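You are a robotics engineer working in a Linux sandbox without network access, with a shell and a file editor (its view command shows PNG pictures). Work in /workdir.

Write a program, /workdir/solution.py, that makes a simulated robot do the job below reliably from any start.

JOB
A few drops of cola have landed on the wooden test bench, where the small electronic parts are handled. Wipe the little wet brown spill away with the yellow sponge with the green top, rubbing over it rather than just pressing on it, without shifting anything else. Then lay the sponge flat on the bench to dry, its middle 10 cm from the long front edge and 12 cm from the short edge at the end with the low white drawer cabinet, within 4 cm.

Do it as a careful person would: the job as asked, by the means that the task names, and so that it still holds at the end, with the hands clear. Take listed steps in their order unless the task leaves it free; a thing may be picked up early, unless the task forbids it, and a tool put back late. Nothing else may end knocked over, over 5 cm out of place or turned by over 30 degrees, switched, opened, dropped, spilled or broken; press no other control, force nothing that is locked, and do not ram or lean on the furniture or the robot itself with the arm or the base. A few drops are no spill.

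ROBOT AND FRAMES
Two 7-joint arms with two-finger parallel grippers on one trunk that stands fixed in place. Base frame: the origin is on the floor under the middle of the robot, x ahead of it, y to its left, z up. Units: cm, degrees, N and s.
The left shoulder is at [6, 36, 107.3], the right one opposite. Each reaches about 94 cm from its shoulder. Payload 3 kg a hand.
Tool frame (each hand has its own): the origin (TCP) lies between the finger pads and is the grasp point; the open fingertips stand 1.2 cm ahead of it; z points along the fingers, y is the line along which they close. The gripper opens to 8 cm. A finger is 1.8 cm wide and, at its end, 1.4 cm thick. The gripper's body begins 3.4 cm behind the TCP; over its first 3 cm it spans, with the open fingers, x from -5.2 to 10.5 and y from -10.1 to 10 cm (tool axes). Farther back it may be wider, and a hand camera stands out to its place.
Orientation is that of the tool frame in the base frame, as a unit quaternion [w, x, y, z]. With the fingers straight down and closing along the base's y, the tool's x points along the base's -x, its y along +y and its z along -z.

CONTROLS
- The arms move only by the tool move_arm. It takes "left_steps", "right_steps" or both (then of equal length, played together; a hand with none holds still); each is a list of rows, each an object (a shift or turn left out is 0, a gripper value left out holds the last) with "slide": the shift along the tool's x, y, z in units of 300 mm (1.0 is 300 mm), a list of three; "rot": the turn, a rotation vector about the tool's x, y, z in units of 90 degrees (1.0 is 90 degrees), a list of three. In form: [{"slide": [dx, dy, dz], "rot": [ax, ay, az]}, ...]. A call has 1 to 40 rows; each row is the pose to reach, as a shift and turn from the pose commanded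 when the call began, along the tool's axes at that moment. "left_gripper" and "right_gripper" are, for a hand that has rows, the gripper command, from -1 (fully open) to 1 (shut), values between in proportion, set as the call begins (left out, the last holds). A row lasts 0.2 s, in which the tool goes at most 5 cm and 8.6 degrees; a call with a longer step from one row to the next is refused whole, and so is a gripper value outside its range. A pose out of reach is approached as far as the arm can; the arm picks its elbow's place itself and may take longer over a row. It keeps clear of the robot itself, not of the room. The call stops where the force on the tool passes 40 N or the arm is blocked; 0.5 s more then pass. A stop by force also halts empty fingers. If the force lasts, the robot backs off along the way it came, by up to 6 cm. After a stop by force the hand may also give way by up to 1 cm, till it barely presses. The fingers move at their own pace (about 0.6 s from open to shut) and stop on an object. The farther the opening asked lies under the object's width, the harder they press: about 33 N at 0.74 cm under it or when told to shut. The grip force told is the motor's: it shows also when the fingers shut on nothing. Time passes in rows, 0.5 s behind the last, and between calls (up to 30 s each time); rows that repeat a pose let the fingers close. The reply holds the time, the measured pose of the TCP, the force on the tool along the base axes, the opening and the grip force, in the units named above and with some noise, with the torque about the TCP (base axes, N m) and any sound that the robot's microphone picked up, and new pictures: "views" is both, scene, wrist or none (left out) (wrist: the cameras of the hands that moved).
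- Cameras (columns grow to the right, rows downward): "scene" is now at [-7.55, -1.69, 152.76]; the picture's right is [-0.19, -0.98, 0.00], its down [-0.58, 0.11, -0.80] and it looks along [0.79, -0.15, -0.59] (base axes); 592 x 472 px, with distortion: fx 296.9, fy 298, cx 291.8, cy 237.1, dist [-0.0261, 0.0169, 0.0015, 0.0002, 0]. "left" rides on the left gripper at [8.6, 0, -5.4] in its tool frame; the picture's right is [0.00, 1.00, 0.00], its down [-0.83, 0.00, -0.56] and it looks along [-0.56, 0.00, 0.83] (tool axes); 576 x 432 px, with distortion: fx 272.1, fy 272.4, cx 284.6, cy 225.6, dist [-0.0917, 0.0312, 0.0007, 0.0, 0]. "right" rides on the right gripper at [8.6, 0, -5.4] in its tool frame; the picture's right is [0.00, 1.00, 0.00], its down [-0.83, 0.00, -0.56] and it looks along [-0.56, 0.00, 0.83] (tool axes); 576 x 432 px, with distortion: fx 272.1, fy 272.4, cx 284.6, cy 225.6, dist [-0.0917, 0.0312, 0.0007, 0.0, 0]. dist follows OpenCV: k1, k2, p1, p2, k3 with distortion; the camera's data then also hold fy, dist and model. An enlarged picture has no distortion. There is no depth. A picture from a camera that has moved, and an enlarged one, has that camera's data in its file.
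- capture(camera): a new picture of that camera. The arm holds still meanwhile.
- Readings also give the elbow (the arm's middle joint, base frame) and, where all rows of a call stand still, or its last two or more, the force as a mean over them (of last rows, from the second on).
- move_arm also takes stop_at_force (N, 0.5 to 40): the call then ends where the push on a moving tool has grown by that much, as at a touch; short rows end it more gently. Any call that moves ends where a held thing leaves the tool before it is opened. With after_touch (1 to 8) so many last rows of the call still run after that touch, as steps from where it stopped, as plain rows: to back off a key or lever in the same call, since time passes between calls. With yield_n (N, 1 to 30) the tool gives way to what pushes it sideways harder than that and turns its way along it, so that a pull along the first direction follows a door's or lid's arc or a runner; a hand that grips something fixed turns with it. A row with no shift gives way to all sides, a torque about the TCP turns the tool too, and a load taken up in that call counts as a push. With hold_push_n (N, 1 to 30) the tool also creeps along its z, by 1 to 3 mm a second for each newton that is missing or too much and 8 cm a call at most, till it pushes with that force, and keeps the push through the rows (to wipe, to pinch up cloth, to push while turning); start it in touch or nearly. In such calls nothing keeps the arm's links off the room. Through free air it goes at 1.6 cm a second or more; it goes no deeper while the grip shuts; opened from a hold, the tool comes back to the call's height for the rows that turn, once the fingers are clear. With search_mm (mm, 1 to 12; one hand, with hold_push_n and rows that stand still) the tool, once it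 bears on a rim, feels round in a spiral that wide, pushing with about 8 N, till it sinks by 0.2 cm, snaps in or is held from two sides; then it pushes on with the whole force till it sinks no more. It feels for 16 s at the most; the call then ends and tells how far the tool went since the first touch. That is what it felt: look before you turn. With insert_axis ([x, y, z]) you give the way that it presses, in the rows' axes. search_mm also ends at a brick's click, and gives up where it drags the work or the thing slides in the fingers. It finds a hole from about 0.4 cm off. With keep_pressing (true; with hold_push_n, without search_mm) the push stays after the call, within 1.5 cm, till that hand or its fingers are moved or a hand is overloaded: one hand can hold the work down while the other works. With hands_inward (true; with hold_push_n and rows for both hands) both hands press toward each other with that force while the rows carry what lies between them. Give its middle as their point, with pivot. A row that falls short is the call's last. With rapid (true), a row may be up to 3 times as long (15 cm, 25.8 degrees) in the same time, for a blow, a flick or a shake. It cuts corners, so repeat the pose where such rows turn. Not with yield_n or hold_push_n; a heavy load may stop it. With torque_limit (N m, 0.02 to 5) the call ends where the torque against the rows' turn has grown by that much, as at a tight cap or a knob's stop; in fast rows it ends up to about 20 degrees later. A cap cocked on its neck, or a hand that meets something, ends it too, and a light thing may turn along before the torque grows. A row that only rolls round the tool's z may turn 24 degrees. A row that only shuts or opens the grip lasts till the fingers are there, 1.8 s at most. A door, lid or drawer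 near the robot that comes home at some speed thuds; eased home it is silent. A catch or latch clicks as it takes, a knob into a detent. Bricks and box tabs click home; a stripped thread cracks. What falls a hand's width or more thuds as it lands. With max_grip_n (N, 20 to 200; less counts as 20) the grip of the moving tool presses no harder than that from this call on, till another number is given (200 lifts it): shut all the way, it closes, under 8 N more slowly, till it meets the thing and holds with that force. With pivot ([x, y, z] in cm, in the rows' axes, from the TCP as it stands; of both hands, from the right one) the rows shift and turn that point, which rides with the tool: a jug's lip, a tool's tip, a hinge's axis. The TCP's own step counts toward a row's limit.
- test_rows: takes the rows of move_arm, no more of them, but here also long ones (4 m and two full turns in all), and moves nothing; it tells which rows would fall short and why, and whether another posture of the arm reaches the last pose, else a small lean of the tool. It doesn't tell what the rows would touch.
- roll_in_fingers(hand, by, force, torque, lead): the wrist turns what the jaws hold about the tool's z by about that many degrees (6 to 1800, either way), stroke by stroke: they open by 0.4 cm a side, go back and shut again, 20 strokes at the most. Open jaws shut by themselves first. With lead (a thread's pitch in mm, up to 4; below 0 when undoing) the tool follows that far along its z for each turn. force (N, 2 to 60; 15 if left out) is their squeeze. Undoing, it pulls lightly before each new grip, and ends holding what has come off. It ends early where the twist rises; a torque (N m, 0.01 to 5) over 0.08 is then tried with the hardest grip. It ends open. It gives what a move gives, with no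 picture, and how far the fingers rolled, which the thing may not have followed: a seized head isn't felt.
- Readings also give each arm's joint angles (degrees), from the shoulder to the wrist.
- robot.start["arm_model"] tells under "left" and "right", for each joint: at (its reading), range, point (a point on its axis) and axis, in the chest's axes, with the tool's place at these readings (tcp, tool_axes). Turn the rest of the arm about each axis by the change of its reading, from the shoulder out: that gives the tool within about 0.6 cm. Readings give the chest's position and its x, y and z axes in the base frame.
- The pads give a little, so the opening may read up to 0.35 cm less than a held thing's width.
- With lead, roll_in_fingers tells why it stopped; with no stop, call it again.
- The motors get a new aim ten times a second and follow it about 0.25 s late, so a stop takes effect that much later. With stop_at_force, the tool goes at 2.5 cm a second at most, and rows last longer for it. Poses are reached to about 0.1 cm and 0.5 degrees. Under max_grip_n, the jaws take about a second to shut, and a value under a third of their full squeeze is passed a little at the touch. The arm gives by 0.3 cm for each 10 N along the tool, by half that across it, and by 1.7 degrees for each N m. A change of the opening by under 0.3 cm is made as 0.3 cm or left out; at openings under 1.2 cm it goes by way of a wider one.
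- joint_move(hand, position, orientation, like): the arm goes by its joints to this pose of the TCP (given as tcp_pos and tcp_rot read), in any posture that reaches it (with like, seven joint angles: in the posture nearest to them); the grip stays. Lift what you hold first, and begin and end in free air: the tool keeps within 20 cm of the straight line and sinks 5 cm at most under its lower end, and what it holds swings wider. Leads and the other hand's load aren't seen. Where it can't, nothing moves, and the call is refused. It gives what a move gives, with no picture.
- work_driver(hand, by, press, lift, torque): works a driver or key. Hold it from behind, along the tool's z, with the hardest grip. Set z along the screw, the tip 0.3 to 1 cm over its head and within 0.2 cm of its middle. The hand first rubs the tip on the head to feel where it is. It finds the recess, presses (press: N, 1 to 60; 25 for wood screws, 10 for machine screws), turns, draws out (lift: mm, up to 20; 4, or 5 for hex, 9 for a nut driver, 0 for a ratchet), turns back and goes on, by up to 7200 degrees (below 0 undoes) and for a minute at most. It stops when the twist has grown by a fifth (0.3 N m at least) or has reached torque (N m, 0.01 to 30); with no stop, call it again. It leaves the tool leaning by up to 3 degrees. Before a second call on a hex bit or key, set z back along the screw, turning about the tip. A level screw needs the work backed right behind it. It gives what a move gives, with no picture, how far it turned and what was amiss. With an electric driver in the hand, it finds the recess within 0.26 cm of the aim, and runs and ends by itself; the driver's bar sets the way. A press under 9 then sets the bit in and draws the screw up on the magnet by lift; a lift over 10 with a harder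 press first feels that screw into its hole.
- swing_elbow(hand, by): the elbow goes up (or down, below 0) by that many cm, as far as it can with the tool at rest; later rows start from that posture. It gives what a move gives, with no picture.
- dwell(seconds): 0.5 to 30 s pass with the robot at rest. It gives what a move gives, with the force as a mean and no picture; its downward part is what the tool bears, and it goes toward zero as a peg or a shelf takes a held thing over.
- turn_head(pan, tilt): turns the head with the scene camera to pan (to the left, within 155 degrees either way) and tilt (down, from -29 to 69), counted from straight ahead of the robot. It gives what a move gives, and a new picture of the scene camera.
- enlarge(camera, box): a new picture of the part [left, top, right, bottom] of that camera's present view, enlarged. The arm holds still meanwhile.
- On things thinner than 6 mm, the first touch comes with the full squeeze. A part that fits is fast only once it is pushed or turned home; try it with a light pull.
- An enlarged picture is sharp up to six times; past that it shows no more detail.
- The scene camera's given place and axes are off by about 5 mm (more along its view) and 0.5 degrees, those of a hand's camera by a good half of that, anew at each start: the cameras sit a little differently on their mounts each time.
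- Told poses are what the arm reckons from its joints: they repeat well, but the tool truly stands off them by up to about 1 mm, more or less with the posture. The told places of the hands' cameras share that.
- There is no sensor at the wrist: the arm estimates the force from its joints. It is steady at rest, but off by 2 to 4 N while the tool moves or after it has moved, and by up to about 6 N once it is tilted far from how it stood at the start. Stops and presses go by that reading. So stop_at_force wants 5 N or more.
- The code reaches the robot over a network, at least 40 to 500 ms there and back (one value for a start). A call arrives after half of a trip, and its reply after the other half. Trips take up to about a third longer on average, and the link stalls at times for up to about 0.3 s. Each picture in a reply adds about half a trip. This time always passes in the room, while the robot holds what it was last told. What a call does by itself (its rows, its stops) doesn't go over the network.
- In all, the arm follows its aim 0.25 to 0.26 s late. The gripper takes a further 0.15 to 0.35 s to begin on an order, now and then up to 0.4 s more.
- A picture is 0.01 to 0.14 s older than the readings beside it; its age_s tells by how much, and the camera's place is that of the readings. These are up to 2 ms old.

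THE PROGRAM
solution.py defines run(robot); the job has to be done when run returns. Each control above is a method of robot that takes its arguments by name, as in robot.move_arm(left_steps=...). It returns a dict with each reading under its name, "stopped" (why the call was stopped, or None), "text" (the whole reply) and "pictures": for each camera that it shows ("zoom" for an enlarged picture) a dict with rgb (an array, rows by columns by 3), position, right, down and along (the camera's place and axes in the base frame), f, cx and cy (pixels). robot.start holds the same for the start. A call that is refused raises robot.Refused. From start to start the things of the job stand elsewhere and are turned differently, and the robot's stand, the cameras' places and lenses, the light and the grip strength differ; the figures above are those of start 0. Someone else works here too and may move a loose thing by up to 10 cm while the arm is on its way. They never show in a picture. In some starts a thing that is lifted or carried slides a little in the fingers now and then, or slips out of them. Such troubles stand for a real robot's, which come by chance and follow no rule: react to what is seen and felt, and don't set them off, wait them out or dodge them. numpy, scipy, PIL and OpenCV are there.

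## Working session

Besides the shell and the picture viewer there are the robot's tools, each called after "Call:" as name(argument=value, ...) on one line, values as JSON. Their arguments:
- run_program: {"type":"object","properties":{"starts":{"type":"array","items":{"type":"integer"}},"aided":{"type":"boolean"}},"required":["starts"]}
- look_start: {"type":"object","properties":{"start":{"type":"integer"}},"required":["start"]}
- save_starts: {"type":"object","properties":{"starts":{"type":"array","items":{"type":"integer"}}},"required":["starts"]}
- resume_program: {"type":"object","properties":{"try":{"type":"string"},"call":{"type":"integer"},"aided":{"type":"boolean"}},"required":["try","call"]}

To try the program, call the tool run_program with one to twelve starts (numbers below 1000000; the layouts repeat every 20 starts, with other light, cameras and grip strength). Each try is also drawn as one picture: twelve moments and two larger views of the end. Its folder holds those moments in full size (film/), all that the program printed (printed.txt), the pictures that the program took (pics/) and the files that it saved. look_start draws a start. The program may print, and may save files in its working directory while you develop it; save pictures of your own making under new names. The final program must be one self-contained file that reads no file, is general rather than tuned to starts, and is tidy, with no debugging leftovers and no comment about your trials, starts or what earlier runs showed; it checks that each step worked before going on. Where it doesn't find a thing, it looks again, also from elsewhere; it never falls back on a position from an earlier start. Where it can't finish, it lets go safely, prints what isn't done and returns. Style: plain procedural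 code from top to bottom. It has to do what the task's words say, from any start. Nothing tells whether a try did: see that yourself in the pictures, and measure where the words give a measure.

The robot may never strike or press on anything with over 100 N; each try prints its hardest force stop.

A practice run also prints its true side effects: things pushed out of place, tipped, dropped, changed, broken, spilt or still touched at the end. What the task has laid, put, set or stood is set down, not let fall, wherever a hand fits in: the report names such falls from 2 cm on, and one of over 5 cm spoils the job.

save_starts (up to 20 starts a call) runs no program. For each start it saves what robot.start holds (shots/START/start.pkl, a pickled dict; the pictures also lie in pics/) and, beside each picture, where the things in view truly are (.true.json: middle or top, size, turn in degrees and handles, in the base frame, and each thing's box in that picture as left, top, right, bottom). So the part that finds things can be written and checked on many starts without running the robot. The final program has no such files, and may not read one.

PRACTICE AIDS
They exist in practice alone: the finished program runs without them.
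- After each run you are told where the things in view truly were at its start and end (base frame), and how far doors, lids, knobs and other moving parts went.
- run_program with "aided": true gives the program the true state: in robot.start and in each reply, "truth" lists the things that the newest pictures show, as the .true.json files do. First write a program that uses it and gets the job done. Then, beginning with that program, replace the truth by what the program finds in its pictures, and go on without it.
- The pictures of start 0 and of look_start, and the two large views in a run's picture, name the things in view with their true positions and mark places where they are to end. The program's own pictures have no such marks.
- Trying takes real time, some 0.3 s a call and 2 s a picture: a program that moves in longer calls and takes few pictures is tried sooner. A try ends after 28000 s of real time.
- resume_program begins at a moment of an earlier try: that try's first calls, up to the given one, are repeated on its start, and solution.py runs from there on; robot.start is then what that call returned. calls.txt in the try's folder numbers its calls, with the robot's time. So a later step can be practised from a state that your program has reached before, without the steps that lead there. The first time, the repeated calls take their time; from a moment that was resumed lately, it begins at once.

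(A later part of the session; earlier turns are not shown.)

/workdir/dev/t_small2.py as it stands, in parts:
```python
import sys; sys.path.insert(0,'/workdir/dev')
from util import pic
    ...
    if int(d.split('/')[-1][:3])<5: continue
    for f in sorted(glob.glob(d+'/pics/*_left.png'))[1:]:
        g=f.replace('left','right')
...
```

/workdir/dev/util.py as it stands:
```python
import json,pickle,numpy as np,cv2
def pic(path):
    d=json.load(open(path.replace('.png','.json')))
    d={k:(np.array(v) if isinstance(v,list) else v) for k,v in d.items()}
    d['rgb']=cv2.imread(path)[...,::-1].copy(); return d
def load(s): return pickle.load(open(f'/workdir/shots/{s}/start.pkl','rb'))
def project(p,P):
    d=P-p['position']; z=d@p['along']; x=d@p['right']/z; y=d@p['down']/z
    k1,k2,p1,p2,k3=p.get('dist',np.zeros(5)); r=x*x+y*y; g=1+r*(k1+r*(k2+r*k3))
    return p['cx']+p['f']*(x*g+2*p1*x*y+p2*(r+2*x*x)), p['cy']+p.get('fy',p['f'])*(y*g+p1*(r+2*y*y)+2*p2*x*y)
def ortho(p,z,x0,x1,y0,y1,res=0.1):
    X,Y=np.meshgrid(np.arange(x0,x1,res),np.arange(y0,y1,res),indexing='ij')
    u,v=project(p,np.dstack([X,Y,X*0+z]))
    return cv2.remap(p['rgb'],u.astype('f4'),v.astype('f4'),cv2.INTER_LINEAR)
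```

```bash
cd /workdir && cat > dev/verify.py <<'E'
import sys,glob,os,numpy as np,cv2
sys.path.insert(0,'/workdir/dev')
from util import *
OFF={0:(0,0),1:(5,-5),2:(5,-5),3:(0,5),4:(10,5),5:(10,-5),6:(5,0),7:(0,0),8:(10,5),9:(5,-5),10:(10,-5),11:(5,0),12:(5,0),13:(10,0),14:(0,-5),15:(10,-5),16:(10,0),17:(5,0),18:(10,-5),19:(0,0)}
runs=sorted(glob.glob(f'/workdir/runs/{sys.argv[1]}_start*'))
tiles=[]
for r in runs:
    s=int(r.split('start')[1]); dx,dy=OFF[s%20]
    L=sorted(glob.glob(r+'/pics/*_left.png')); last=[f for f in L if os.path.exists(f.replace('_left','_right'))][-1]
    a=pic(r+'/pics/001_left.png'); b=pic(last); c=pic(last.replace('_left','_right'))
    sx,sy=62+dx,14.7+dy
    t=[ortho(a,76,sx-10,sx+10,sy-10,sy+10,0.1),ortho(b,76,sx-10,sx+10,sy-10,sy+10,0.1),ortho(c,76,44+dx,64+dx+0,-28+dy,-2+dy,0.1)]
    t=[x[:200][::-1,::-1] for x in t]
    im=np.ascontiguousarray(np.hstack(t)); cv2.putText(im,str(s),(3,14),0,0.5,(255,0,0),1)
    tiles.append(np.pad(im,((2,2),(6,6),(0,0))))
w=min(t.shape[1] for t in tiles); tiles=[t[:,:w] for t in tiles]
if len(tiles)%2: tiles.append(tiles[0]*0)
M=np.vstack([np.hstack(tiles[i:i+2]) for i in range(0,len(tiles),2)])
cv2.imwrite(f'/workdir/dev/verify_{sys.argv[1]}.png',M[...,::-1])
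E
python dev/verify.py 017; for r in runs/017_*; do cmp $r/solution.py solution.py; tail -n 3 $r/printed.txt; done
```

```text
Done: the spill is wiped away and the sponge lies flat at its drying place.
Done: the spill is wiped away and the sponge lies flat at its drying place.
Done: the spill is wiped away and the sponge lies flat at its drying place.
Done: the spill is wiped away and the sponge lies flat at its drying place.
Done: the spill is wiped away and the sponge lies flat at its drying place.
Done: the spill is wiped away and the sponge lies flat at its drying place.
Done: the spill is wiped away and the sponge lies flat at its drying place.
Done: the spill is wiped away and the sponge lies flat at its drying place.
Done: the spill is wiped away and the sponge lies flat at its drying place.
Done: the spill is wiped away and the sponge lies flat at its drying place.
Done: the spill is wiped away and the sponge lies flat at its drying place.
Done: the spill is wiped away and the sponge lies flat at its drying place.
```

View /workdir/dev/verify_017.png

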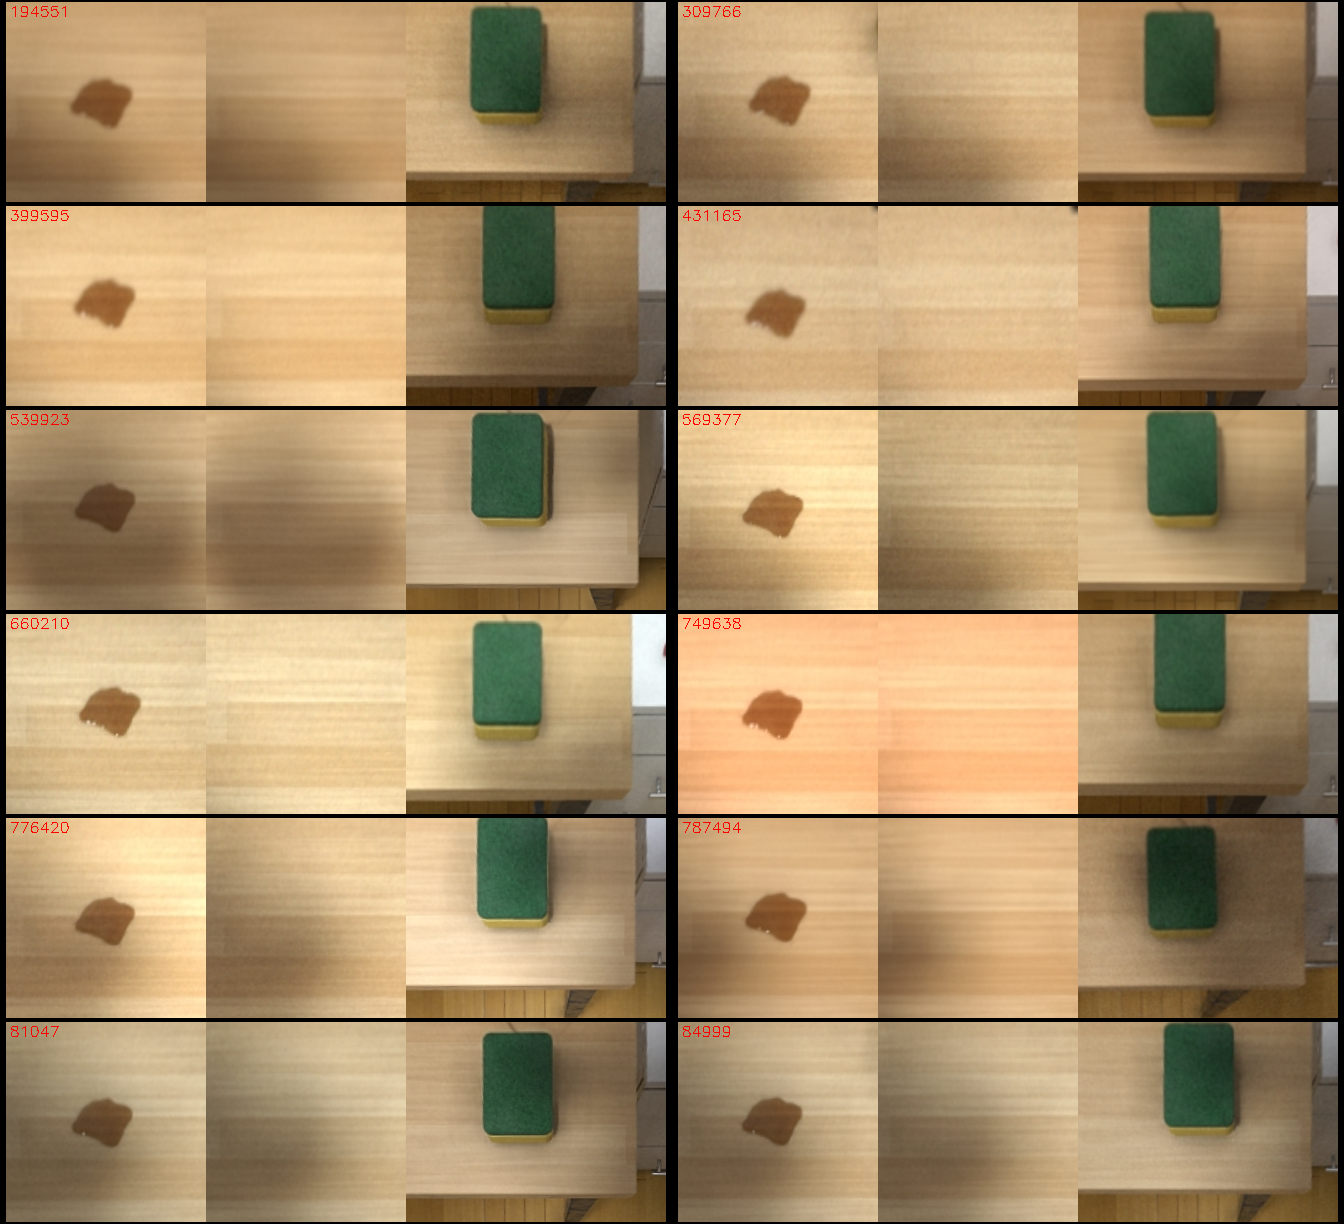

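```bash
cd /workdir && sed -n 420,730p solution.py
```

```text
    pictures = travel(job, poses, views="wrist")["pictures"]
    return [pictures["left"], pictures["right"]]


def free_spot(job, wanted, hands=(), taken=False):
    """The nearest place to wanted that has room for the sponge and is within reach of these hands."""
    free = np.logical_and(job["bare"], np.logical_not(taken))
    spots = MAP_XY[cv2.distanceTransform(free.astype(np.uint8), cv2.DIST_L2, 5) * CELL > ROOM]
    for spot in spots[np.argsort(np.linalg.norm(spots - wanted, axis=1))]:
        if all(spare_reach(job, hand, spot) > 0 for hand in hands):
            return spot
    raise RuntimeError("there is no free place on the bench within reach")


def survey(job):
    """Find the bench, its corner, its bare parts, the sponge and the spill, from more places if need be."""
    pictures, bench_z = [], job.get("bench_z")
    for viewpoint in VIEWPOINTS:
        pictures += look_from(job, viewpoint)
        bench_z = bench_z or triangulate_bench_height(pictures)
        sponge = bench_z and find_sponge(pictures[-2:], bench_z)
        if not sponge:
            continue
        views = [view for view in (map_bench(picture, bench_z, sponge["xy"]) for picture in pictures) if view]
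        corners = [corner for corner in map(find_corner, views) if corner]
        if not corners:
            continue
        corner = max(corners, key=lambda found: found["support"])
        spill = max((find_spill(view, bench_area(corner, 1.0)) for view in views), key=np.sum)
        under_sponge = box_on_map(sponge["xy"], sponge["yaw"], SPONGE_LENGTH / 2 + 4, SPONGE_WIDTH / 2 + 4)
        bare = np.any([view["bare"] for view in views] + [under_sponge], axis=0) & bench_area(corner, 0)
        goal = corner["xy"] + FROM_FRONT * heading(corner["yaw"]) + FROM_END * heading(corner["yaw"] + 90)
        job.update(bench_z=bench_z, bench_yaw=corner["yaw"], bare=bare & ~spill, goal=goal,
                   sponge=sponge, spill=spill)
        if spill.any() and np.linalg.norm(free_spot(job, goal) - goal) < 1:
            return
    if "goal" not in job:
        raise RuntimeError("the sponge or the bench's corner was not found")


def middle_ground(job):
    """A free place that both arms reach, straight ahead of the robot if possible."""
    return free_spot(job, (job["goal"][0], 0), list(SIDE))


def search_sponge(job):
    for hand in SIDE:
        rise(job, hand)
    for viewpoint in VIEWPOINTS:
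        job["sponge"] = find_sponge(look_from(job, viewpoint), job["bench_z"])
        if job["sponge"]:
            return job["sponge"]
    raise RuntimeError("the sponge is not to be seen lying flat on the bench")


def feel_bench(job):
    """Refine the bench's height by a light touch with the fingertips, on bare wood beside the sponge."""
    for _ in range(3):
        sponge = box_on_map(job["sponge"]["xy"], job["sponge"]["yaw"], SPONGE_LENGTH / 2 + 1, SPONGE_WIDTH / 2 + 1)
        spot = free_spot(job, middle_ground(job), taken=sponge)
        hand = max(SIDE, key=lambda hand: spare_reach(job, hand, spot))
        park(job, OTHER[hand])
        travel(job, {hand: (over_bench(job, spot, CLOSE_HEIGHT + 1), tool_turn(job["bench_yaw"]))})
        blocked = lower_to_touch(job, hand, FINGERTIP + 1.8, FINGERTIP + 1.8, 0.5)
        if not blocked and lower_to_touch(job, hand, FINGERTIP - 1.8, FINGERTIP - 1.8, 0.12):
            job["bench_z"] += height_of(job, hand) - FINGERTIP
            rise(job, hand)
            return
        search_sponge(job)
    raise RuntimeError("the bench was not felt where it was seen")


# ---------------------------------------------------------------- handling the sponge

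def plan_grip(job, sponge, wanted_hands):
    """A grip across the sponge's width: upright with a wanted hand if possible, leaning only if need be."""
    grips = []
    for hand, pitch, roll in itertools.product(SIDE, (0, -8, 8, -16, 16), (0, -6, 6)):
        easy_yaw = bearing(sponge["xy"] - shoulder_of(job, hand)[:2]) / 2
        yaw = easy_yaw + fold(sponge["yaw"] - easy_yaw)
        spare = spare_reach(job, hand, sponge["xy"], tool_turn(yaw, pitch, roll))
        if spare > 0:
            cost = (abs(pitch) + 3 * abs(roll), hand not in wanted_hands, -spare)
            grips.append((cost, {"hand": hand, "yaw": yaw, "lean": (pitch, roll)}))
    if not grips:
        raise RuntimeError("the sponge lies out of reach")
    return min(grips, key=lambda entry: entry[0])[1]


def sits_well(job, grip):
    """Whether the hand's camera shows the sponge centred between the fingers, as high as when first seen there."""
    picture = job["robot"].capture(camera=grip["hand"])["pictures"][grip["hand"]]
    end = near_end_of_sponge(picture, tool_pose(job, grip["hand"])[0], grip["yaw"])
    if end is None:
        return False
    distance, offset, width = end
    first_width = grip.setdefault("first_width", width)
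    return abs(distance - SPONGE_LENGTH / 2) < 1.8 and abs(offset) < 1.2 and 0.68 < width / first_width < 1.15


def pick_up(job, wanted_hands):
    """One attempt to take the sponge; it is broken off where the sponge is not where it was seen."""
    sponge = job["sponge"] or search_sponge(job)
    grip = plan_grip(job, sponge, wanted_hands)
    hand = grip["hand"]
    park(job, OTHER[hand])
    rise(job, hand)
    for height, leeway in ((HOVER_HEIGHT, 2.0), (CLOSE_HEIGHT, 1.2)):
        pose = (over_bench(job, sponge["xy"], height), tool_turn(grip["yaw"], *grip["lean"]))
        picture = travel(job, {hand: pose}, views="wrist")["pictures"][hand]
        job["sponge"] = seen = find_sponge([picture], job["bench_z"])
        if not seen or np.linalg.norm(seen["xy"] - sponge["xy"]) > leeway or abs(fold(seen["yaw"] - grip["yaw"])) > 15:
            return
        sponge = seen
        grip["yaw"] += fold(seen["yaw"] - grip["yaw"])

    job["sponge"] = None
    travel(job, {hand: (over_bench(job, sponge["xy"], CLOSE_HEIGHT - 1), tool_turn(grip["yaw"], *grip["lean"]))})
    lower_to_touch(job, hand, GRIP_HEIGHT, GRIP_HEIGHT, 0.4)
    if height_of(job, hand) > GRIP_HEIGHT + 0.6 or not sits_well(job, grip):
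        return
    job["grip"] = grip
    set_gap(job, hand, GRIP_GAP)
    lift(job)


def put_down(job):
    """Set the sponge down if the fingers still feel it, let go and draw the hand up."""
    grip = job["grip"]
    hand = grip["hand"]
    if job["now"][hand + "_gripper_force"] > 1:
        lower_to_touch(job, hand, GRIP_HEIGHT, FINGERTIP + 0.4, 0.25)
    if not set_gap(job, hand, OPEN_GAP):
        raise RuntimeError("the fingers did not open")
    job["grip"] = None
    job["sponge"] = {"xy": tool_pose(job, hand)[0][:2], "yaw": grip["yaw"]}
    rise(job, hand)


def keeps_hold(job):
    """True while the sponge is well held; one that has slid or slipped is set down, to be taken anew."""
    if squeezes(job, job["grip"]["hand"]) and sits_well(job, job["grip"]):
        return True
    put_down(job)
    return False


def lift(job):
    """Lift the sponge just clear of the bench, and see that it has come along."""
    hand = job["grip"]["hand"]
    for _ in range(3):
        if squeezes(job, hand) and height_of(job, hand) < CARRY_HEIGHT - 0.8:
            move_to_height(job, hand, CARRY_HEIGHT, 0.8)
    keeps_hold(job)


def carry(job, xy, yaw):
    """Carry the sponge just over the bench to xy; False if it had to be let go on the way."""
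    grip = job["grip"]
    hand = grip["hand"]
    park(job, OTHER[hand])
    pose = {hand: (over_bench(job, xy, CARRY_HEIGHT), tool_turn(yaw, *grip["lean"]))}
    for _ in range(6):
        move(job, pose, 2.0)
        grip["yaw"] = bearing(-tool_pose(job, hand)[1].apply([1, 0, 0]))
        if not keeps_hold(job):
            return False
        if arrived(job, pose):
            return True
    raise RuntimeError("the sponge could not be carried to where it is needed")


def take_sponge(job, hands):
    """Get the sponge into one of these hands, held upright, passing it over by way of the bench if need be."""
    for _ in range(12):
        grip = job["grip"]
        if grip is None:
            pick_up(job, hands)
        elif grip["hand"] in hands and grip["lean"] == (0, 0):
            return
        elif carry(job, middle_ground(job), grip["yaw"]):
            put_down(job)
    raise RuntimeError("no firm hold of the sponge could be had")


# ---------------------------------------------------------------- the job

def watch_spill(job, hand):
    """A picture of the spill's place from the free hand."""
    spot = MAP_XY[job["spill"]].mean(axis=0) + (-4, 23 * SIDE[hand])
    rise(job, hand)
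    pose = (over_bench(job, spot, WATCH_HEIGHT), tool_turn(-25 * SIDE[hand]))
    return travel(job, {hand: pose}, views="wrist")["pictures"][hand]


def plan_strokes(job, bare):
    """The hand's yaw and the ends of strokes that run across the whole spill and meet nothing else."""
    points = MAP_XY[job["spill"]]
    middle = points.mean(axis=0)
    in_the_way = ~bare & ~grown(job["spill"], 1.5)
    plans = []
    for overrun, turn in itertools.product((2.4, 1.0, -1.0), (0, 30, -30, 60, -60)):
        yaw = job["bench_yaw"] + turn
        half_stroke = max(np.abs((points - middle) @ heading(yaw + 90)).max() + overrun, 2.0)
        lane = max(np.abs((points - middle) @ heading(yaw)).max() - SPONGE_LENGTH / 2 + 2, 0.8)
        swept = box_on_map(middle, yaw, lane + SPONGE_LENGTH / 2 + 1, half_stroke + SPONGE_WIDTH / 2 + 1)
        ends = [middle + lane * shift * heading(yaw) + half_stroke * end * heading(yaw + 90)
                for shift, end in ((0, 1), (0, -1), (1, 1), (1, -1), (0, 1), (-1, -1), (-1, 1), (0, -1), (0, 1))]
        plans.append(((swept & in_the_way).sum() * CELL ** 2 // 1, yaw, ends))
    return min(plans, key=lambda plan: plan[0])[1:]


def rub(job, yaw, ends):
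    """Rub to and fro between the ends with a steady, light push; gives the number of strokes made."""
    hand = job["grip"]["hand"]
    if not carry(job, ends[0], yaw):
        return 0
    lower_to_touch(job, hand, GRIP_HEIGHT, FINGERTIP + 0.4, 0.25)
    strokes = 0
    for far_end, near_end in zip(ends[1::2], ends[2::2]):
        here, turned = tool_pose(job, hand)
        points = np.vstack([np.linspace(start, end, int(np.linalg.norm(end - start) / 1.4) + 2)[1:]
                            for start, end in ((here[:2], far_end), (far_end, near_end))])
        rows = [{"slide": (turned.inv().apply([*(point - here[:2]), 0]) / 30).tolist()} for point in points]
        reply = send(job, **{hand + "_steps": rows}, hold_push_n=RUB_FORCE)
        if reply["stopped"]:
            held = slip_alarm(reply) and squeezes(job, hand) and sits_well(job, job["grip"])
        else:
            held = squeezes(job, hand)
            strokes += 2 * held
        # A sponge that has crept up between the fingers would let their tips scrape the bench.
        if not held or height_of(job, hand) < FINGERTIP + 0.3:
            put_down(job)
            return strokes
    lift(job)
    return strokes


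def wipe_spill(job):
    """Rub over the spill till the other hand's camera shows it gone; False if a stain stays."""
    middle = MAP_XY[job["spill"]].mean(axis=0)
    hand = max(SIDE, key=lambda hand: spare_reach(job, hand, middle))
    aside = free_spot(job, middle + 20 * SIDE[hand] * heading(job["bench_yaw"] + 90), [hand])
    strokes = 0
    for _ in range(14):
        take_sponge(job, [hand])
        if not carry(job, aside, job["bench_yaw"]):
            continue
        picture = watch_spill(job, OTHER[hand])
        if strokes >= LEAST_STROKES and stain_left(picture, job["bench_z"], job["spill"], job["bench_yaw"]) < CLEAN:
            return True
        if strokes >= MOST_STROKES:
            break
        view = map_bench(picture, job["bench_z"], middle)
        if view and not strokes:
            outline = find_spill(view, grown(job["spill"], 4))
            if outline.sum() > 0.7 * job["spill"].sum():
                job["spill"] = outline
        strokes += rub(job, *plan_strokes(job, view["bare"] if view else job["bare"]))
    return False


def lay_sponge(job):
    """Lay the sponge at its drying place and see that it lies there; False if it does not."""
    spot = free_spot(job, job["goal"])
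    hands = [hand for hand in SIDE if spare_reach(job, hand, spot) > 0]
    if not hands:
        raise RuntimeError("the drying place is out of reach")
    for _ in range(10):
        take_sponge(job, hands)
        if carry(job, spot, job["bench_yaw"]):
            put_down(job)
            lies_at = search_sponge(job)["xy"]
            if np.linalg.norm(lies_at - spot) < 2.2:
                return np.linalg.norm(lies_at - job["goal"]) < 3.5
    return False


def let_go_safely(job):
    if job["grip"]:
        put_down(job)
    if "bench_z" in job:
        for hand in SIDE:
            rise(job, hand)


def run(robot):
    job = {"robot": robot, "now": robot.start, "grip": None}
    wiped = laid = False
    try:
        survey(job)
        feel_bench(job)
        if not job["spill"].any():
            # The sponge may hide the spill: take it out of the way and look again.
            lay_sponge(job)
            survey(job)
        wiped = job["spill"].any() and wipe_spill(job)
        laid = lay_sponge(job)
    except (RuntimeError, robot.Refused) as trouble:
        print(f"Stopped: {trouble}")
    try:
        let_go_safely(job)
    except (RuntimeError, robot.Refused) as trouble:
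        print(f"Not done: the hands could not be drawn clear: {trouble}")
    if not wiped:
        print("Not done: the spill was not seen to be gone.")
    if not laid:
        print("Not done: the sponge was not seen lying at its drying place.")
    if wiped and laid:
        print("Done: the spill is wiped away and the sponge lies flat at its drying place.")
```

Call:
run_program(starts=[518421,273362,905144,136708,644989,358252,827173,460536])

```text
start 518421: the program ran to its end; ended at 110 s after 56 calls; force stops 0; side effects: none; picture: runs/018_start518421/film.png
truly, at the start (base frame, cm): sponge middle [72.1, -12.2, 77.6]; green AA cell middle [84.0, 11.5, 76.7], turned -76.0 degrees; blue AA cell middle [83.0, 4.2, 76.7], turned -55.0 degrees; cell test button middle [87.0, 18.6, 78.5], slid to -0.0 (shut 0.0, open 0.2); card backup drive middle [84.5, 32.5, 77.8], turned -101.0 degrees; cell tester middle [88.5, 20.5, 77.6], turned -80.0 degrees; red memory card middle [86.3, 32.2, 79.5], turned -101.0 degrees; backup drive power switch middle [84.6, 35.8, 80.0], turned to -12.0 degrees (shut -12.0, open 12.0); white AA cell middle [88.5, 7.5, 76.7], turned -112.0 degrees
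truly, at the end (base frame, cm): sponge middle [62.2, -18.2, 77.6]; test bench top [88.5, 45.0, 76.0], turned -90.0 degrees; copy button middle [82.4, 32.9, 79.9], slid to -0.0 (shut 0.0, open 0.2)
truly, parts that move: cell test button slides from 0 (shut) to 2 (open) mm: -0 at the start, -0 to -0 on the way, -0 at the end; backup drive power switch turns from -12 (shut) to 12 (open) degrees: -12 at the start, -12 to -12 on the way, -12 at the end; copy button slides from 0 (shut) to 2 (open) mm: -0 at the start, -0 to -0 on the way, -0 at the end; charger drain button slides from 0 (shut) to 2 (open) mm: -0 at the start, -0 to -0 on the way, -0 at the end; erase button slides from 0 (shut) to 2 (open) mm: -0 at the start, -0 to -0 on the way, -0 at the end; stop button slides from 0 (shut) to 2 (open) mm: -0 at the start, -0 to -0 on the way, -0 at the end; record button slides from 0 (shut) to 2 (open) mm: -0 at the start, -0 to -0 on the way, -0 at the end; recorder power switch turns from -12 (shut) to 12 (open) degrees: -12 at the start, -12 to -12 on the way, -12 at the end
Done: the spill is wiped away and the sponge lies flat at its drying place.

start 273362: the program ran to its end; ended at 110 s after 56 calls; force stops 0; side effects: none; picture: runs/018_start273362/film.png
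truly, at the start (base frame, cm): sponge middle [72.2, -11.7, 77.6]; copy button middle [82.4, 32.9, 79.9], slid to -0.0 (shut 0.0, open 0.2); cell tester cradle spring contact middle [85.7, 22.0, 79.0], slid to -0.0 (shut 0.0, open 0.5); green AA cell middle [84.0, 11.5, 76.7], turned -76.0 degrees; cell test button middle [87.0, 18.6, 78.5], slid to -0.0 (shut 0.0, open 0.2); card backup drive middle [84.5, 32.5, 77.8], turned -101.0 degrees; red memory card middle [86.3, 32.2, 79.5], turned -101.0 degrees; blue AA cell middle [83.0, 4.2, 76.7], turned -55.0 degrees; cell tester middle [88.5, 20.5, 77.6], turned -80.0 degrees; white AA cell middle [88.5, 7.5, 76.7], turned -112.0 degrees; stop button middle [84.0, 45.3, 80.5], slid to -0.0 (shut 0.0, open 0.2); record button middle [83.6, 47.9, 80.5], slid to -0.0 (shut 0.0, open 0.2); orange AA cell middle [89.5, 1.5, 76.7], turned -95.0 degrees
truly, at the end (base frame, cm): sponge middle [62.9, -18.3, 77.6]; test bench top [88.5, 45.0, 76.0], turned -90.0 degrees; copy button middle [82.4, 32.9, 79.9], slid to -0.0 (shut 0.0, open 0.2)
truly, parts that move: copy button slides from 0 (shut) to 2 (open) mm: -0 at the start, -0 to -0 on the way, -0 at the end; cell tester cradle spring contact slides from 0 (shut) to 5 (open) mm: -0 at the start, -0 to -0 on the way, -0 at the end; cell test button slides from 0 (shut) to 2 (open) mm: -0 at the start, -0 to -0 on the way, -0 at the end; stop button slides from 0 (shut) to 2 (open) mm: -0 at the start, -0 to -0 on the way, -0 at the end; record button slides from 0 (shut) to 2 (open) mm: -0 at the start, -0 to -0 on the way, -0 at the end; backup drive power switch turns from -12 (shut) to 12 (open) degrees: -12 at the start, -12 to -12 on the way, -12 at the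 end; charger drain button slides from 0 (shut) to 2 (open) mm: -0 at the start, -0 to -0 on the way, -0 at the end; recorder power switch turns from -12 (shut) to 12 (open) degrees: -12 at the start, -12 to -12 on the way, -12 at the end
Done: the spill is wiped away and the sponge lies flat at its drying place.

start 905144: the program ran to its end; ended at 106 s after 40 calls; force stops 0; side effects: none; picture: runs/018_start905144/film.png
truly, at the start (base frame, cm): sponge middle [74.1, -2.4, 77.6]; copy button middle [87.4, 42.9, 79.9], slid to -0.0 (shut 0.0, open 0.2); cell tester cradle spring contact middle [90.7, 32.0, 79.0], slid to -0.0 (shut 0.0, open 0.5); backup drive power switch middle [89.6, 45.8, 80.0], turned to -12.0 degrees (shut -12.0, open 12.0); card backup drive middle [89.5, 42.5, 77.8], turned -101.0 degrees; red memory card middle [91.3, 42.1, 79.5], turned -101.0 degrees; cell test button middle [92.0, 28.6, 78.5], slid to -0.0 (shut 0.0, open 0.2); green AA cell middle [89.0, 21.5, 76.7], turned -76.0 degrees
truly, at the end (base frame, cm): sponge middle [66.9, -7.5, 77.6]
truly, parts that move: copy button slides from 0 (shut) to 2 (open) mm: -0 at the start, -0 to -0 on the way, -0 at the end; cell tester cradle spring contact slides from 0 (shut) to 5 (open) mm: -0 at the start, -0 to -0 on the way, -0 at the end; backup drive power switch turns from -12 (shut) to 12 (open) degrees: -12 at the start, -12 to -12 on the way, -12 at the end; cell test button slides from 0 (shut) to 2 (open) mm: -0 at the start, -0 to -0 on the way, -0 at the end; stop button slides from 0 (shut) to 2 (open) mm: -0 at the start, -0 to -0 on the way, -0 at the end; record button slides from 0 (shut) to 2 (open) mm: -0 at the start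, -0 to -0 on the way, -0 at the end; recorder power switch turns from -12 (shut) to 12 (open) degrees: -12 at the start, -12 to -12 on the way, -12 at the end; charger drain button slides from 0 (shut) to 2 (open) mm: -0 at the start, -0 to -0 on the way, -0 at the end
Done: the spill is wiped away and the sponge lies flat at its drying place.

start 136708: the program ran to its end; ended at 90 s after 41 calls; force stops 0; side effects: none; picture: runs/018_start136708/film.png
truly, at the start (base frame, cm): sponge middle [75.3, 6.4, 77.6]; green AA cell middle [89.0, 21.5, 76.7], turned -76.0 degrees; copy button middle [87.4, 42.9, 79.9], slid to -0.0 (shut 0.0, open 0.2); blue AA cell middle [88.0, 14.2, 76.7], turned -55.0 degrees; cell test button middle [92.0, 28.6, 78.5], slid to -0.0 (shut 0.0, open 0.2); card backup drive middle [89.5, 42.5, 77.8], turned -101.0 degrees; cell tester middle [93.5, 30.5, 77.6], turned -80.0 degrees; red memory card middle [91.3, 42.2, 79.5], turned -101.0 degrees; white AA cell middle [93.5, 17.5, 76.7], turned -112.0 degrees; orange AA cell middle [94.5, 11.5, 76.7], turned -95.0 degrees; erase button middle [89.4, 52.7, 80.5], slid to -0.0 (shut 0.0, open 0.2); stop button middle [89.0, 55.3, 80.5], slid to -0.0 (shut 0.0, open 0.2); clear adapter pack middle [91.5, 2.5, 76.8], turned -99.0 degrees; record button middle [88.6, 57.9, 80.5], slid to -0.0 (shut 0.0, open 0.2)
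truly, at the end (base frame, cm): sponge middle [66.5, -7.9, 77.6]
truly, parts that move: copy button slides from 0 (shut) to 2 (open) mm: -0 at the start, -0 to -0 on the way, -0 at the end; cell test button slides from 0 (shut) to 2 (open) mm: -0 at the start, -0 to -0 on the way, -0 at the end; erase button slides from 0 (shut) to 2 (open) mm: -0 at the start, -0 to -0 on the way, -0 at the end; stop button slides from 0 (shut) to 2 (open) mm: -0 at the start, -0 to -0 on the way, -0 at the end; record button slides from 0 (shut) to 2 (open) mm: -0 at the start, -0 to -0 on the way, -0 at the end; backup drive power switch turns from -12 (shut) to 12 (open) degrees: -12 at the start, -12 to -12 on the way, -12 at the end; recorder power switch turns from -12 (shut) to 12 (open) degrees: -12 at the start, -12 to -12 on the way, -12 at the end; charger drain button slides from 0 (shut) to 2 (open) mm: -0 at the start, -0 to -0 on the way, -0 at the end
Done: the spill is wiped away and the sponge lies flat at its drying place.

start 644989: the program ran to its end; ended at 132 s after 56 calls; force stops 0; side effects: none; picture: runs/018_start644989/film.png
truly, at the start (base frame, cm): sponge middle [71.9, -16.5, 77.6]; cell tester cradle spring contact middle [85.7, 22.0, 79.0], slid to -0.0 (shut 0.0, open 0.5); green AA cell middle [84.0, 11.5, 76.7], turned -76.0 degrees; copy button middle [82.4, 32.9, 79.9], slid to -0.0 (shut 0.0, open 0.2); cell test button middle [87.0, 18.6, 78.5], slid to -0.0 (shut 0.0, open 0.2); blue AA cell middle [83.0, 4.2, 76.7], turned -55.0 degrees; cell tester middle [88.5, 20.5, 77.6], turned -80.0 degrees; card backup drive middle [84.5, 32.5, 77.8], turned -101.0 degrees; red memory card middle [86.3, 32.2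, 79.5], turned -101.0 degrees; backup drive power switch middle [84.6, 35.8, 80.0], turned to -12.0 degrees (shut -12.0, open 12.0); white AA cell middle [88.5, 7.5, 76.7], turned -112.0 degrees; orange AA cell middle [89.5, 1.5, 76.7], turned -95.0 degrees; erase button middle [84.4, 42.7, 80.5], slid to -0.0 (shut 0.0, open 0.2); stop button middle [84.0, 45.3, 80.5], slid to -0.0 (shut 0.0, open 0.2); clear adapter pack middle [86.5, -7.5, 76.8], turned -99.0 degrees; record button middle [83.6, 47.9, 80.5], slid to -0.0 (shut 0.0, open 0.2)
truly, at the end (base frame, cm): sponge middle [61.3, -17.5, 77.6]; test bench top [88.5, 45.0, 76.0], turned -90.0 degrees; copy button middle [82.4, 32.9, 79.9], slid to -0.0 (shut 0.0, open 0.2)
truly, parts that move: cell tester cradle spring contact slides from 0 (shut) to 5 (open) mm: -0 at the start, -0 to -0 on the way, -0 at the end; copy button slides from 0 (shut) to 2 (open) mm: -0 at the start, -0 to -0 on the way, -0 at the end; cell test button slides from 0 (shut) to 2 (open) mm: -0 at the start, -0 to -0 on the way, -0 at the end; backup drive power switch turns from -12 (shut) to 12 (open) degrees: -12 at the start, -12 to -12 on the way, -12 at the end; erase button slides from 0 (shut) to 2 (open) mm: -0 at the start, -0 to -0 on the way, -0 at the end; stop button slides from 0 (shut) to 2 (open) mm: -0 at the start, -0 to -0 on the way, -0 at the end; record button slides from 0 (shut) to 2 (open) mm: -0 at the start, -0 to -0 on the way, -0 at the end; charger drain button slides from 0 (shut) to 2 (open) mm: -0 at the start, -0 to -0 on the way, -0 at the end
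Done: the spill is wiped away and the sponge lies flat at its drying place.

start 358252: the program ran to its end; ended at 85 s after 40 calls; force stops 0; side effects: none; picture: runs/018_start358252/film.png
truly, at the start (base frame, cm): sponge middle [72.8, -3.1, 77.6]; green AA cell middle [84.0, 16.5, 76.7], turned -76.0 degrees; copy button middle [82.4, 37.9, 79.9], slid to -0.0 (shut 0.0, open 0.2); blue AA cell middle [83.0, 9.2, 76.7], turned -55.0 degrees; cell test button middle [87.0, 23.6, 78.5], slid to -0.0 (shut 0.0, open 0.2)
truly, at the end (base frame, cm): sponge middle [61.5, -12.6, 77.6]
truly, parts that move: copy button slides from 0 (shut) to 2 (open) mm: -0 at the start, -0 to -0 on the way, -0 at the end; cell test button slides from 0 (shut) to 2 (open) mm: -0 at the start, -0 to -0 on the way, -0 at the end; cell tester cradle spring contact slides from 0 (shut) to 5 (open) mm: -0 at the start, -0 to -0 on the way, -0 at the end; backup drive power switch turns from -12 (shut) to 12 (open) degrees: -12 at the start, -12 to -12 on the way, -12 at the end; stop button slides from 0 (shut) to 2 (open) mm: -0 at the start, -0 to -0 on the way, -0 at the end; record button slides from 0 (shut) to 2 (open) mm: -0 at the start, -0 to -0 on the way, -0 at the end; recorder power switch turns from -12 (shut) to 12 (open) degrees: -12 at the start, -12 to -12 on the way, -12 at the end; charger drain button slides from 0 (shut) to 2 (open) mm: -0 at the start, -0 to -0 on the way, -0 at the end
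Done: the spill is wiped away and the sponge lies flat at its drying place.

start 827173: the program ran to its end; ended at 117 s after 56 calls; force stops 0; side effects: none; picture: runs/018_start827173/film.png
truly, at the start (base frame, cm): sponge middle [74.4, -3.0, 77.6]; copy button middle [87.4, 37.9, 79.9], slid to -0.0 (shut 0.0, open 0.2); cell tester cradle spring contact middle [90.7, 27.0, 79.0], slid to -0.0 (shut 0.0, open 0.5); backup drive power switch middle [89.6, 40.8, 80.0], turned to -12.0 degrees (shut -12.0, open 12.0); card backup drive middle [89.5, 37.5, 77.8], turned -101.0 degrees; cell test button middle [92.0, 23.6, 78.5], slid to -0.0 (shut 0.0, open 0.2); red memory card middle [91.3, 37.1, 79.5], turned -101.0 degrees; green AA cell middle [89.0, 16.5, 76.7], turned -76.0 degrees; cell tester middle [93.5, 25.5, 77.6], turned -80.0 degrees; blue AA cell middle [88.0, 9.2, 76.7], turned -55.0 degrees
truly, at the end (base frame, cm): sponge middle [66.9, -12.7, 77.6]; test bench top [93.5, 50.0, 76.0], turned -90.0 degrees
truly, parts that move: copy button slides from 0 (shut) to 2 (open) mm: -0 at the start, -0 to -0 on the way, -0 at the end; cell tester cradle spring contact slides from 0 (shut) to 5 (open) mm: -0 at the start, -0 to -0 on the way, -0 at the end; backup drive power switch turns from -12 (shut) to 12 (open) degrees: -12 at the start, -12 to -12 on the way, -12 at the end; cell test button slides from 0 (shut) to 2 (open) mm: -0 at the start, -0 to -0 on the way, -0 at the end; charger drain button slides from 0 (shut) to 2 (open) mm: -0 at the start, -0 to -0 on the way, -0 at the end; stop button slides from 0 (shut) to 2 (open) mm: -0 at the start, -0 to -0 on the way, -0 at the end; record button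 slides from 0 (shut) to 2 (open) mm: -0 at the start, -0 to -0 on the way, -0 at the end; recorder power switch turns from -12 (shut) to 12 (open) degrees: -12 at the start, -12 to -12 on the way, -12 at the end
Done: the spill is wiped away and the sponge lies flat at its drying place.

start 460536: the program ran to its end; ended at 112 s after 56 calls; force stops 0; side effects: none; picture: runs/018_start460536/film.png
truly, at the start (base frame, cm): sponge middle [77.3, -8.4, 77.6]
truly, at the end (base frame, cm): sponge middle [67.0, -12.9, 77.6]; test bench top [93.5, 50.0, 76.0], turned -90.0 degrees
truly, parts that move: cell test button slides from 0 (shut) to 2 (open) mm: -0 at the start, -0 to -0 on the way, -0 at the end; copy button slides from 0 (shut) to 2 (open) mm: -0 at the start, -0 to -0 on the way, -0 at the end; charger drain button slides from 0 (shut) to 2 (open) mm: -0 at the start, -0 to -0 on the way, -0 at the end; erase button slides from 0 (shut) to 2 (open) mm: -0 at the start, -0 to -0 on the way, -0 at the end; stop button slides from 0 (shut) to 2 (open) mm: -0 at the start, -0 to -0 on the way, -0 at the end; record button slides from 0 (shut) to 2 (open) mm: -0 at the start, -0 to -0 on the way, -0 at the end; recorder power switch turns from -12 (shut) to 12 (open) degrees: -12 at the start, -12 to -12 on the way, -12 at the end; level meter power button slides from 0 (shut) to 2 (open) mm: -0 at the start, -0 to -0 on the way, -0 at the end
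Done: the spill is wiped away and the sponge lies flat at its drying place.
```

```bash
cd /workdir && python dev/verify.py 018; python - <<'E'
import numpy as np
OFF={1:(5,-5),2:(5,-5),4:(10,5),8:(10,5),9:(5,-5),12:(5,0),13:(10,0),16:(10,0)}
E={518421:(62.2,-18.2),273362:(62.9,-18.3),905144:(66.9,-7.5),136708:(66.5,-7.9),644989:(61.3,-17.5),358252:(61.5,-12.6),827173:(66.9,-12.7),460536:(67.0,-12.9)}
for s,e in E.items():
    dx,dy=OFF[s%20]; print(s, round(float(np.hypot(e[0]-57-dx,e[1]+13-dy)),2))
E
for r in runs/018_*; do cmp $r/solution.py solution.py; done; grep -nE "truth|open\(|pickle|json|imwrite|trace" solution.py
```

```text
518421 0.28
273362 0.95
905144 0.51
136708 0.51
644989 0.86
358252 0.64
827173 0.32
460536 0.1
```

View /workdir/dev/verify_018.png

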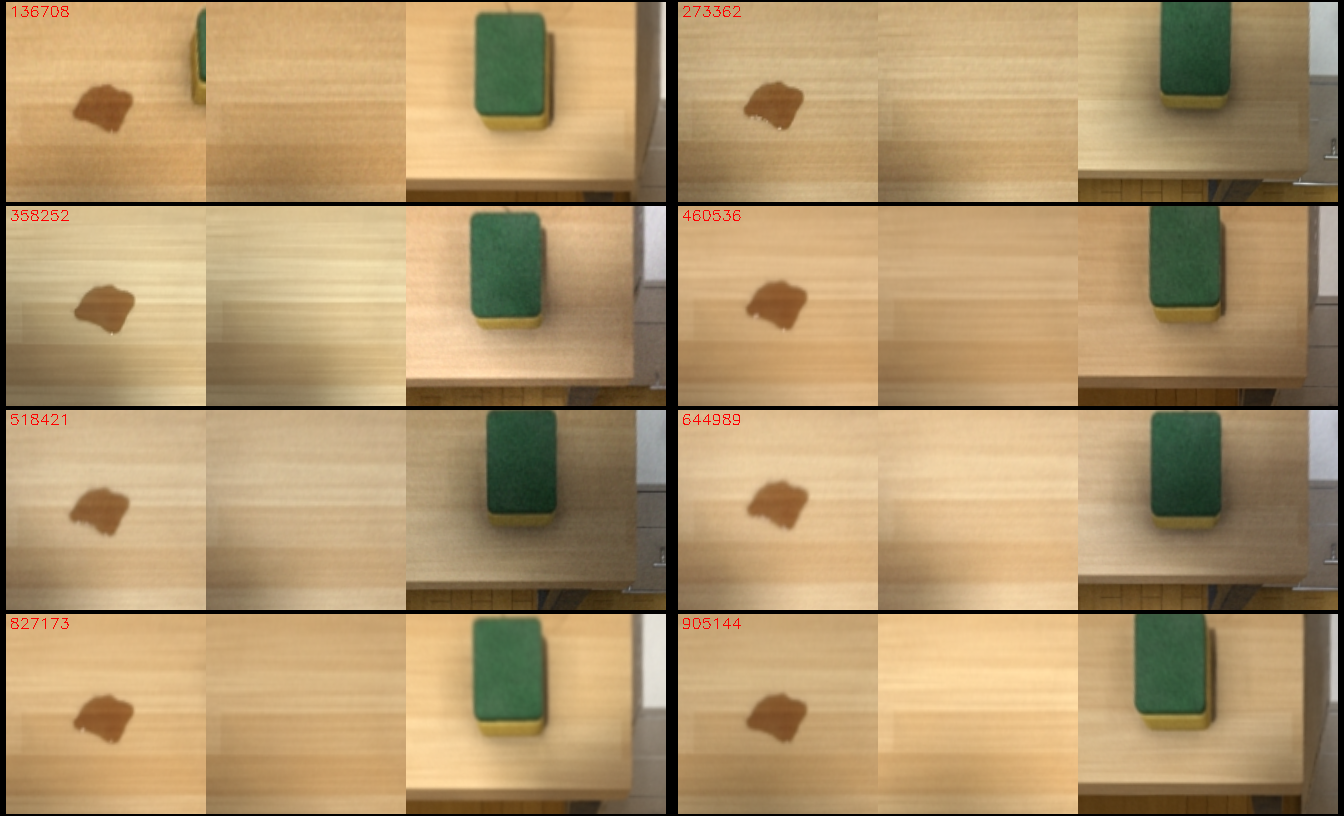

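View /workdir/runs/018_start644989/film.png

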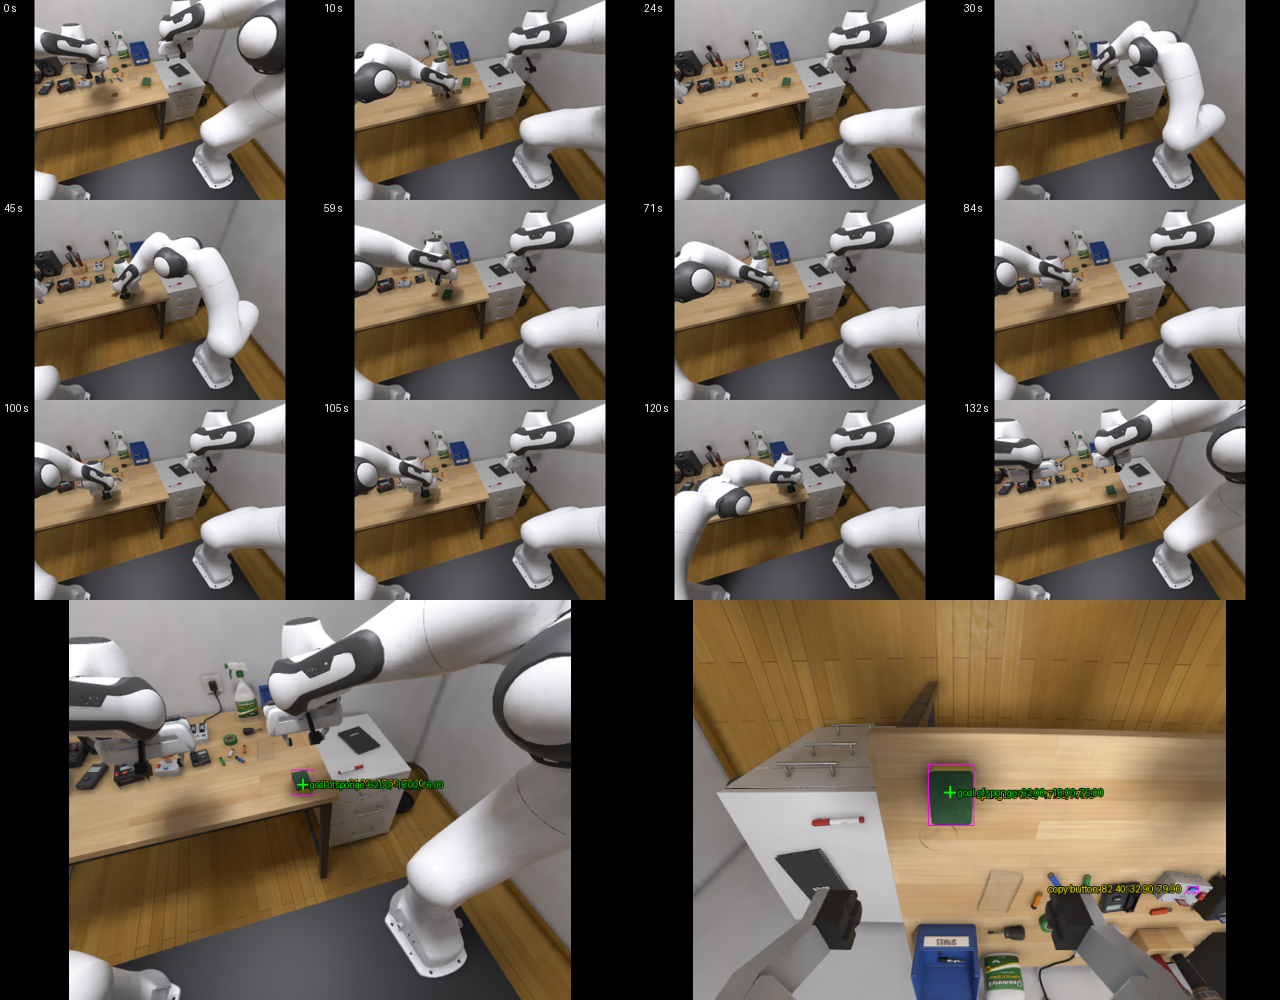

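```bash
cd /workdir && head -c 1500 runs/018_start644989/calls.txt; echo; for r in runs/017_* runs/018_*; do echo "$r calls=$(wc -l < $r/calls.txt) push=$(grep -c hold_push $r/calls.txt) grip=$(grep -c gripper $r/calls.txt) left_tool=$(grep -ci 'left the tool' $r/calls.txt)"; done
```

```text
1 1.7 s move_arm
2 5.1 s move_arm
3 7.7 s move_arm
4 10.4 s move_arm
5 15.7 s move_arm
6 17.3 s move_arm
7 19.1 s move_arm
8 20.5 s move_arm
9 23.9 s move_arm
10 27.9 s move_arm
11 29.6 s move_arm
12 30.9 s move_arm
13 33.5 s move_arm
14 33.9 s capture
15 36.4 s move_arm
16 37.8 s move_arm
17 38.1 s capture
18 41.1 s move_arm
19 41.4 s capture
20 45.2 s move_arm
21 48.0 s move_arm
22 49.6 s move_arm
23 51.1 s move_arm
24 55.3 s move_arm
25 59.5 s move_arm
26 61.8 s move_arm
27 63.0 s move_arm
28 65.5 s move_arm
29 65.9 s capture
30 69.3 s move_arm
31 70.7 s move_arm
32 71.0 s capture
33 75.0 s move_arm
34 75.3 s capture
35 78.9 s move_arm
36 81.8 s move_arm
37 84.2 s move_arm
38 84.5 s capture
39 87.6 s move_arm
40 91.6 s move_arm
41 95.6 s move_arm
42 99.6 s move_arm
43 103.6 s move_arm
44 105.2 s move_arm
45 105.6 s capture
46 108.1 s move_arm
47 108.4 s capture
48 111.4 s move_arm
49 114.3 s move_arm
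50 120.0 s move_arm
51 120.2 s capture
52 123.9 s move_arm
53 126.1 s move_arm
54 127.7 s move_arm
55 129.1 s move_arm
56 132.1 s move_arm

runs/017_start194551 calls=40 push=0 grip=0 left_tool=0
runs/017_start309766 calls=41 push=0 grip=0 left_tool=0
runs/017_start399595 calls=71 push=0 grip=0 left_tool=0
runs/017_start431165 calls=71 push=0 grip=0 left_tool=0
runs/017_start539923 calls=40 push=0 grip=0 left_tool=0
runs/017_start569377 calls=41 push=0 grip=0 left_tool=0
runs/017_start660210 calls=73 push=0 grip=0 left_tool=0
runs/017_start749638 calls=70 push=0 grip=0 left_tool=0
runs/017_start776420 calls=40 push=0 grip=0 left_tool=0
runs/017_start787494 calls=40 push=0 grip=0 left_tool=0
runs/017_start81047 calls=40 push=0 grip=0 left_tool=0
runs/017_start84999 calls=40 push=0 grip=0 left_tool=0
runs/018_start136708 calls=41 push=0 grip=0 left_tool=0
runs/018_start273362 calls=56 push=0 grip=0 left_tool=0
runs/018_start358252 calls=40 push=0 grip=0 left_tool=0
runs/018_start460536 calls=56 push=0 grip=0 left_tool=0
runs/018_start518421 calls=56 push=0 grip=0 left_tool=0
runs/018_start644989 calls=56 push=0 grip=0 left_tool=0
runs/018_start827173 calls=56 push=0 grip=0 left_tool=0
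runs/018_start905144 calls=40 push=0 grip=0 left_tool=0
```

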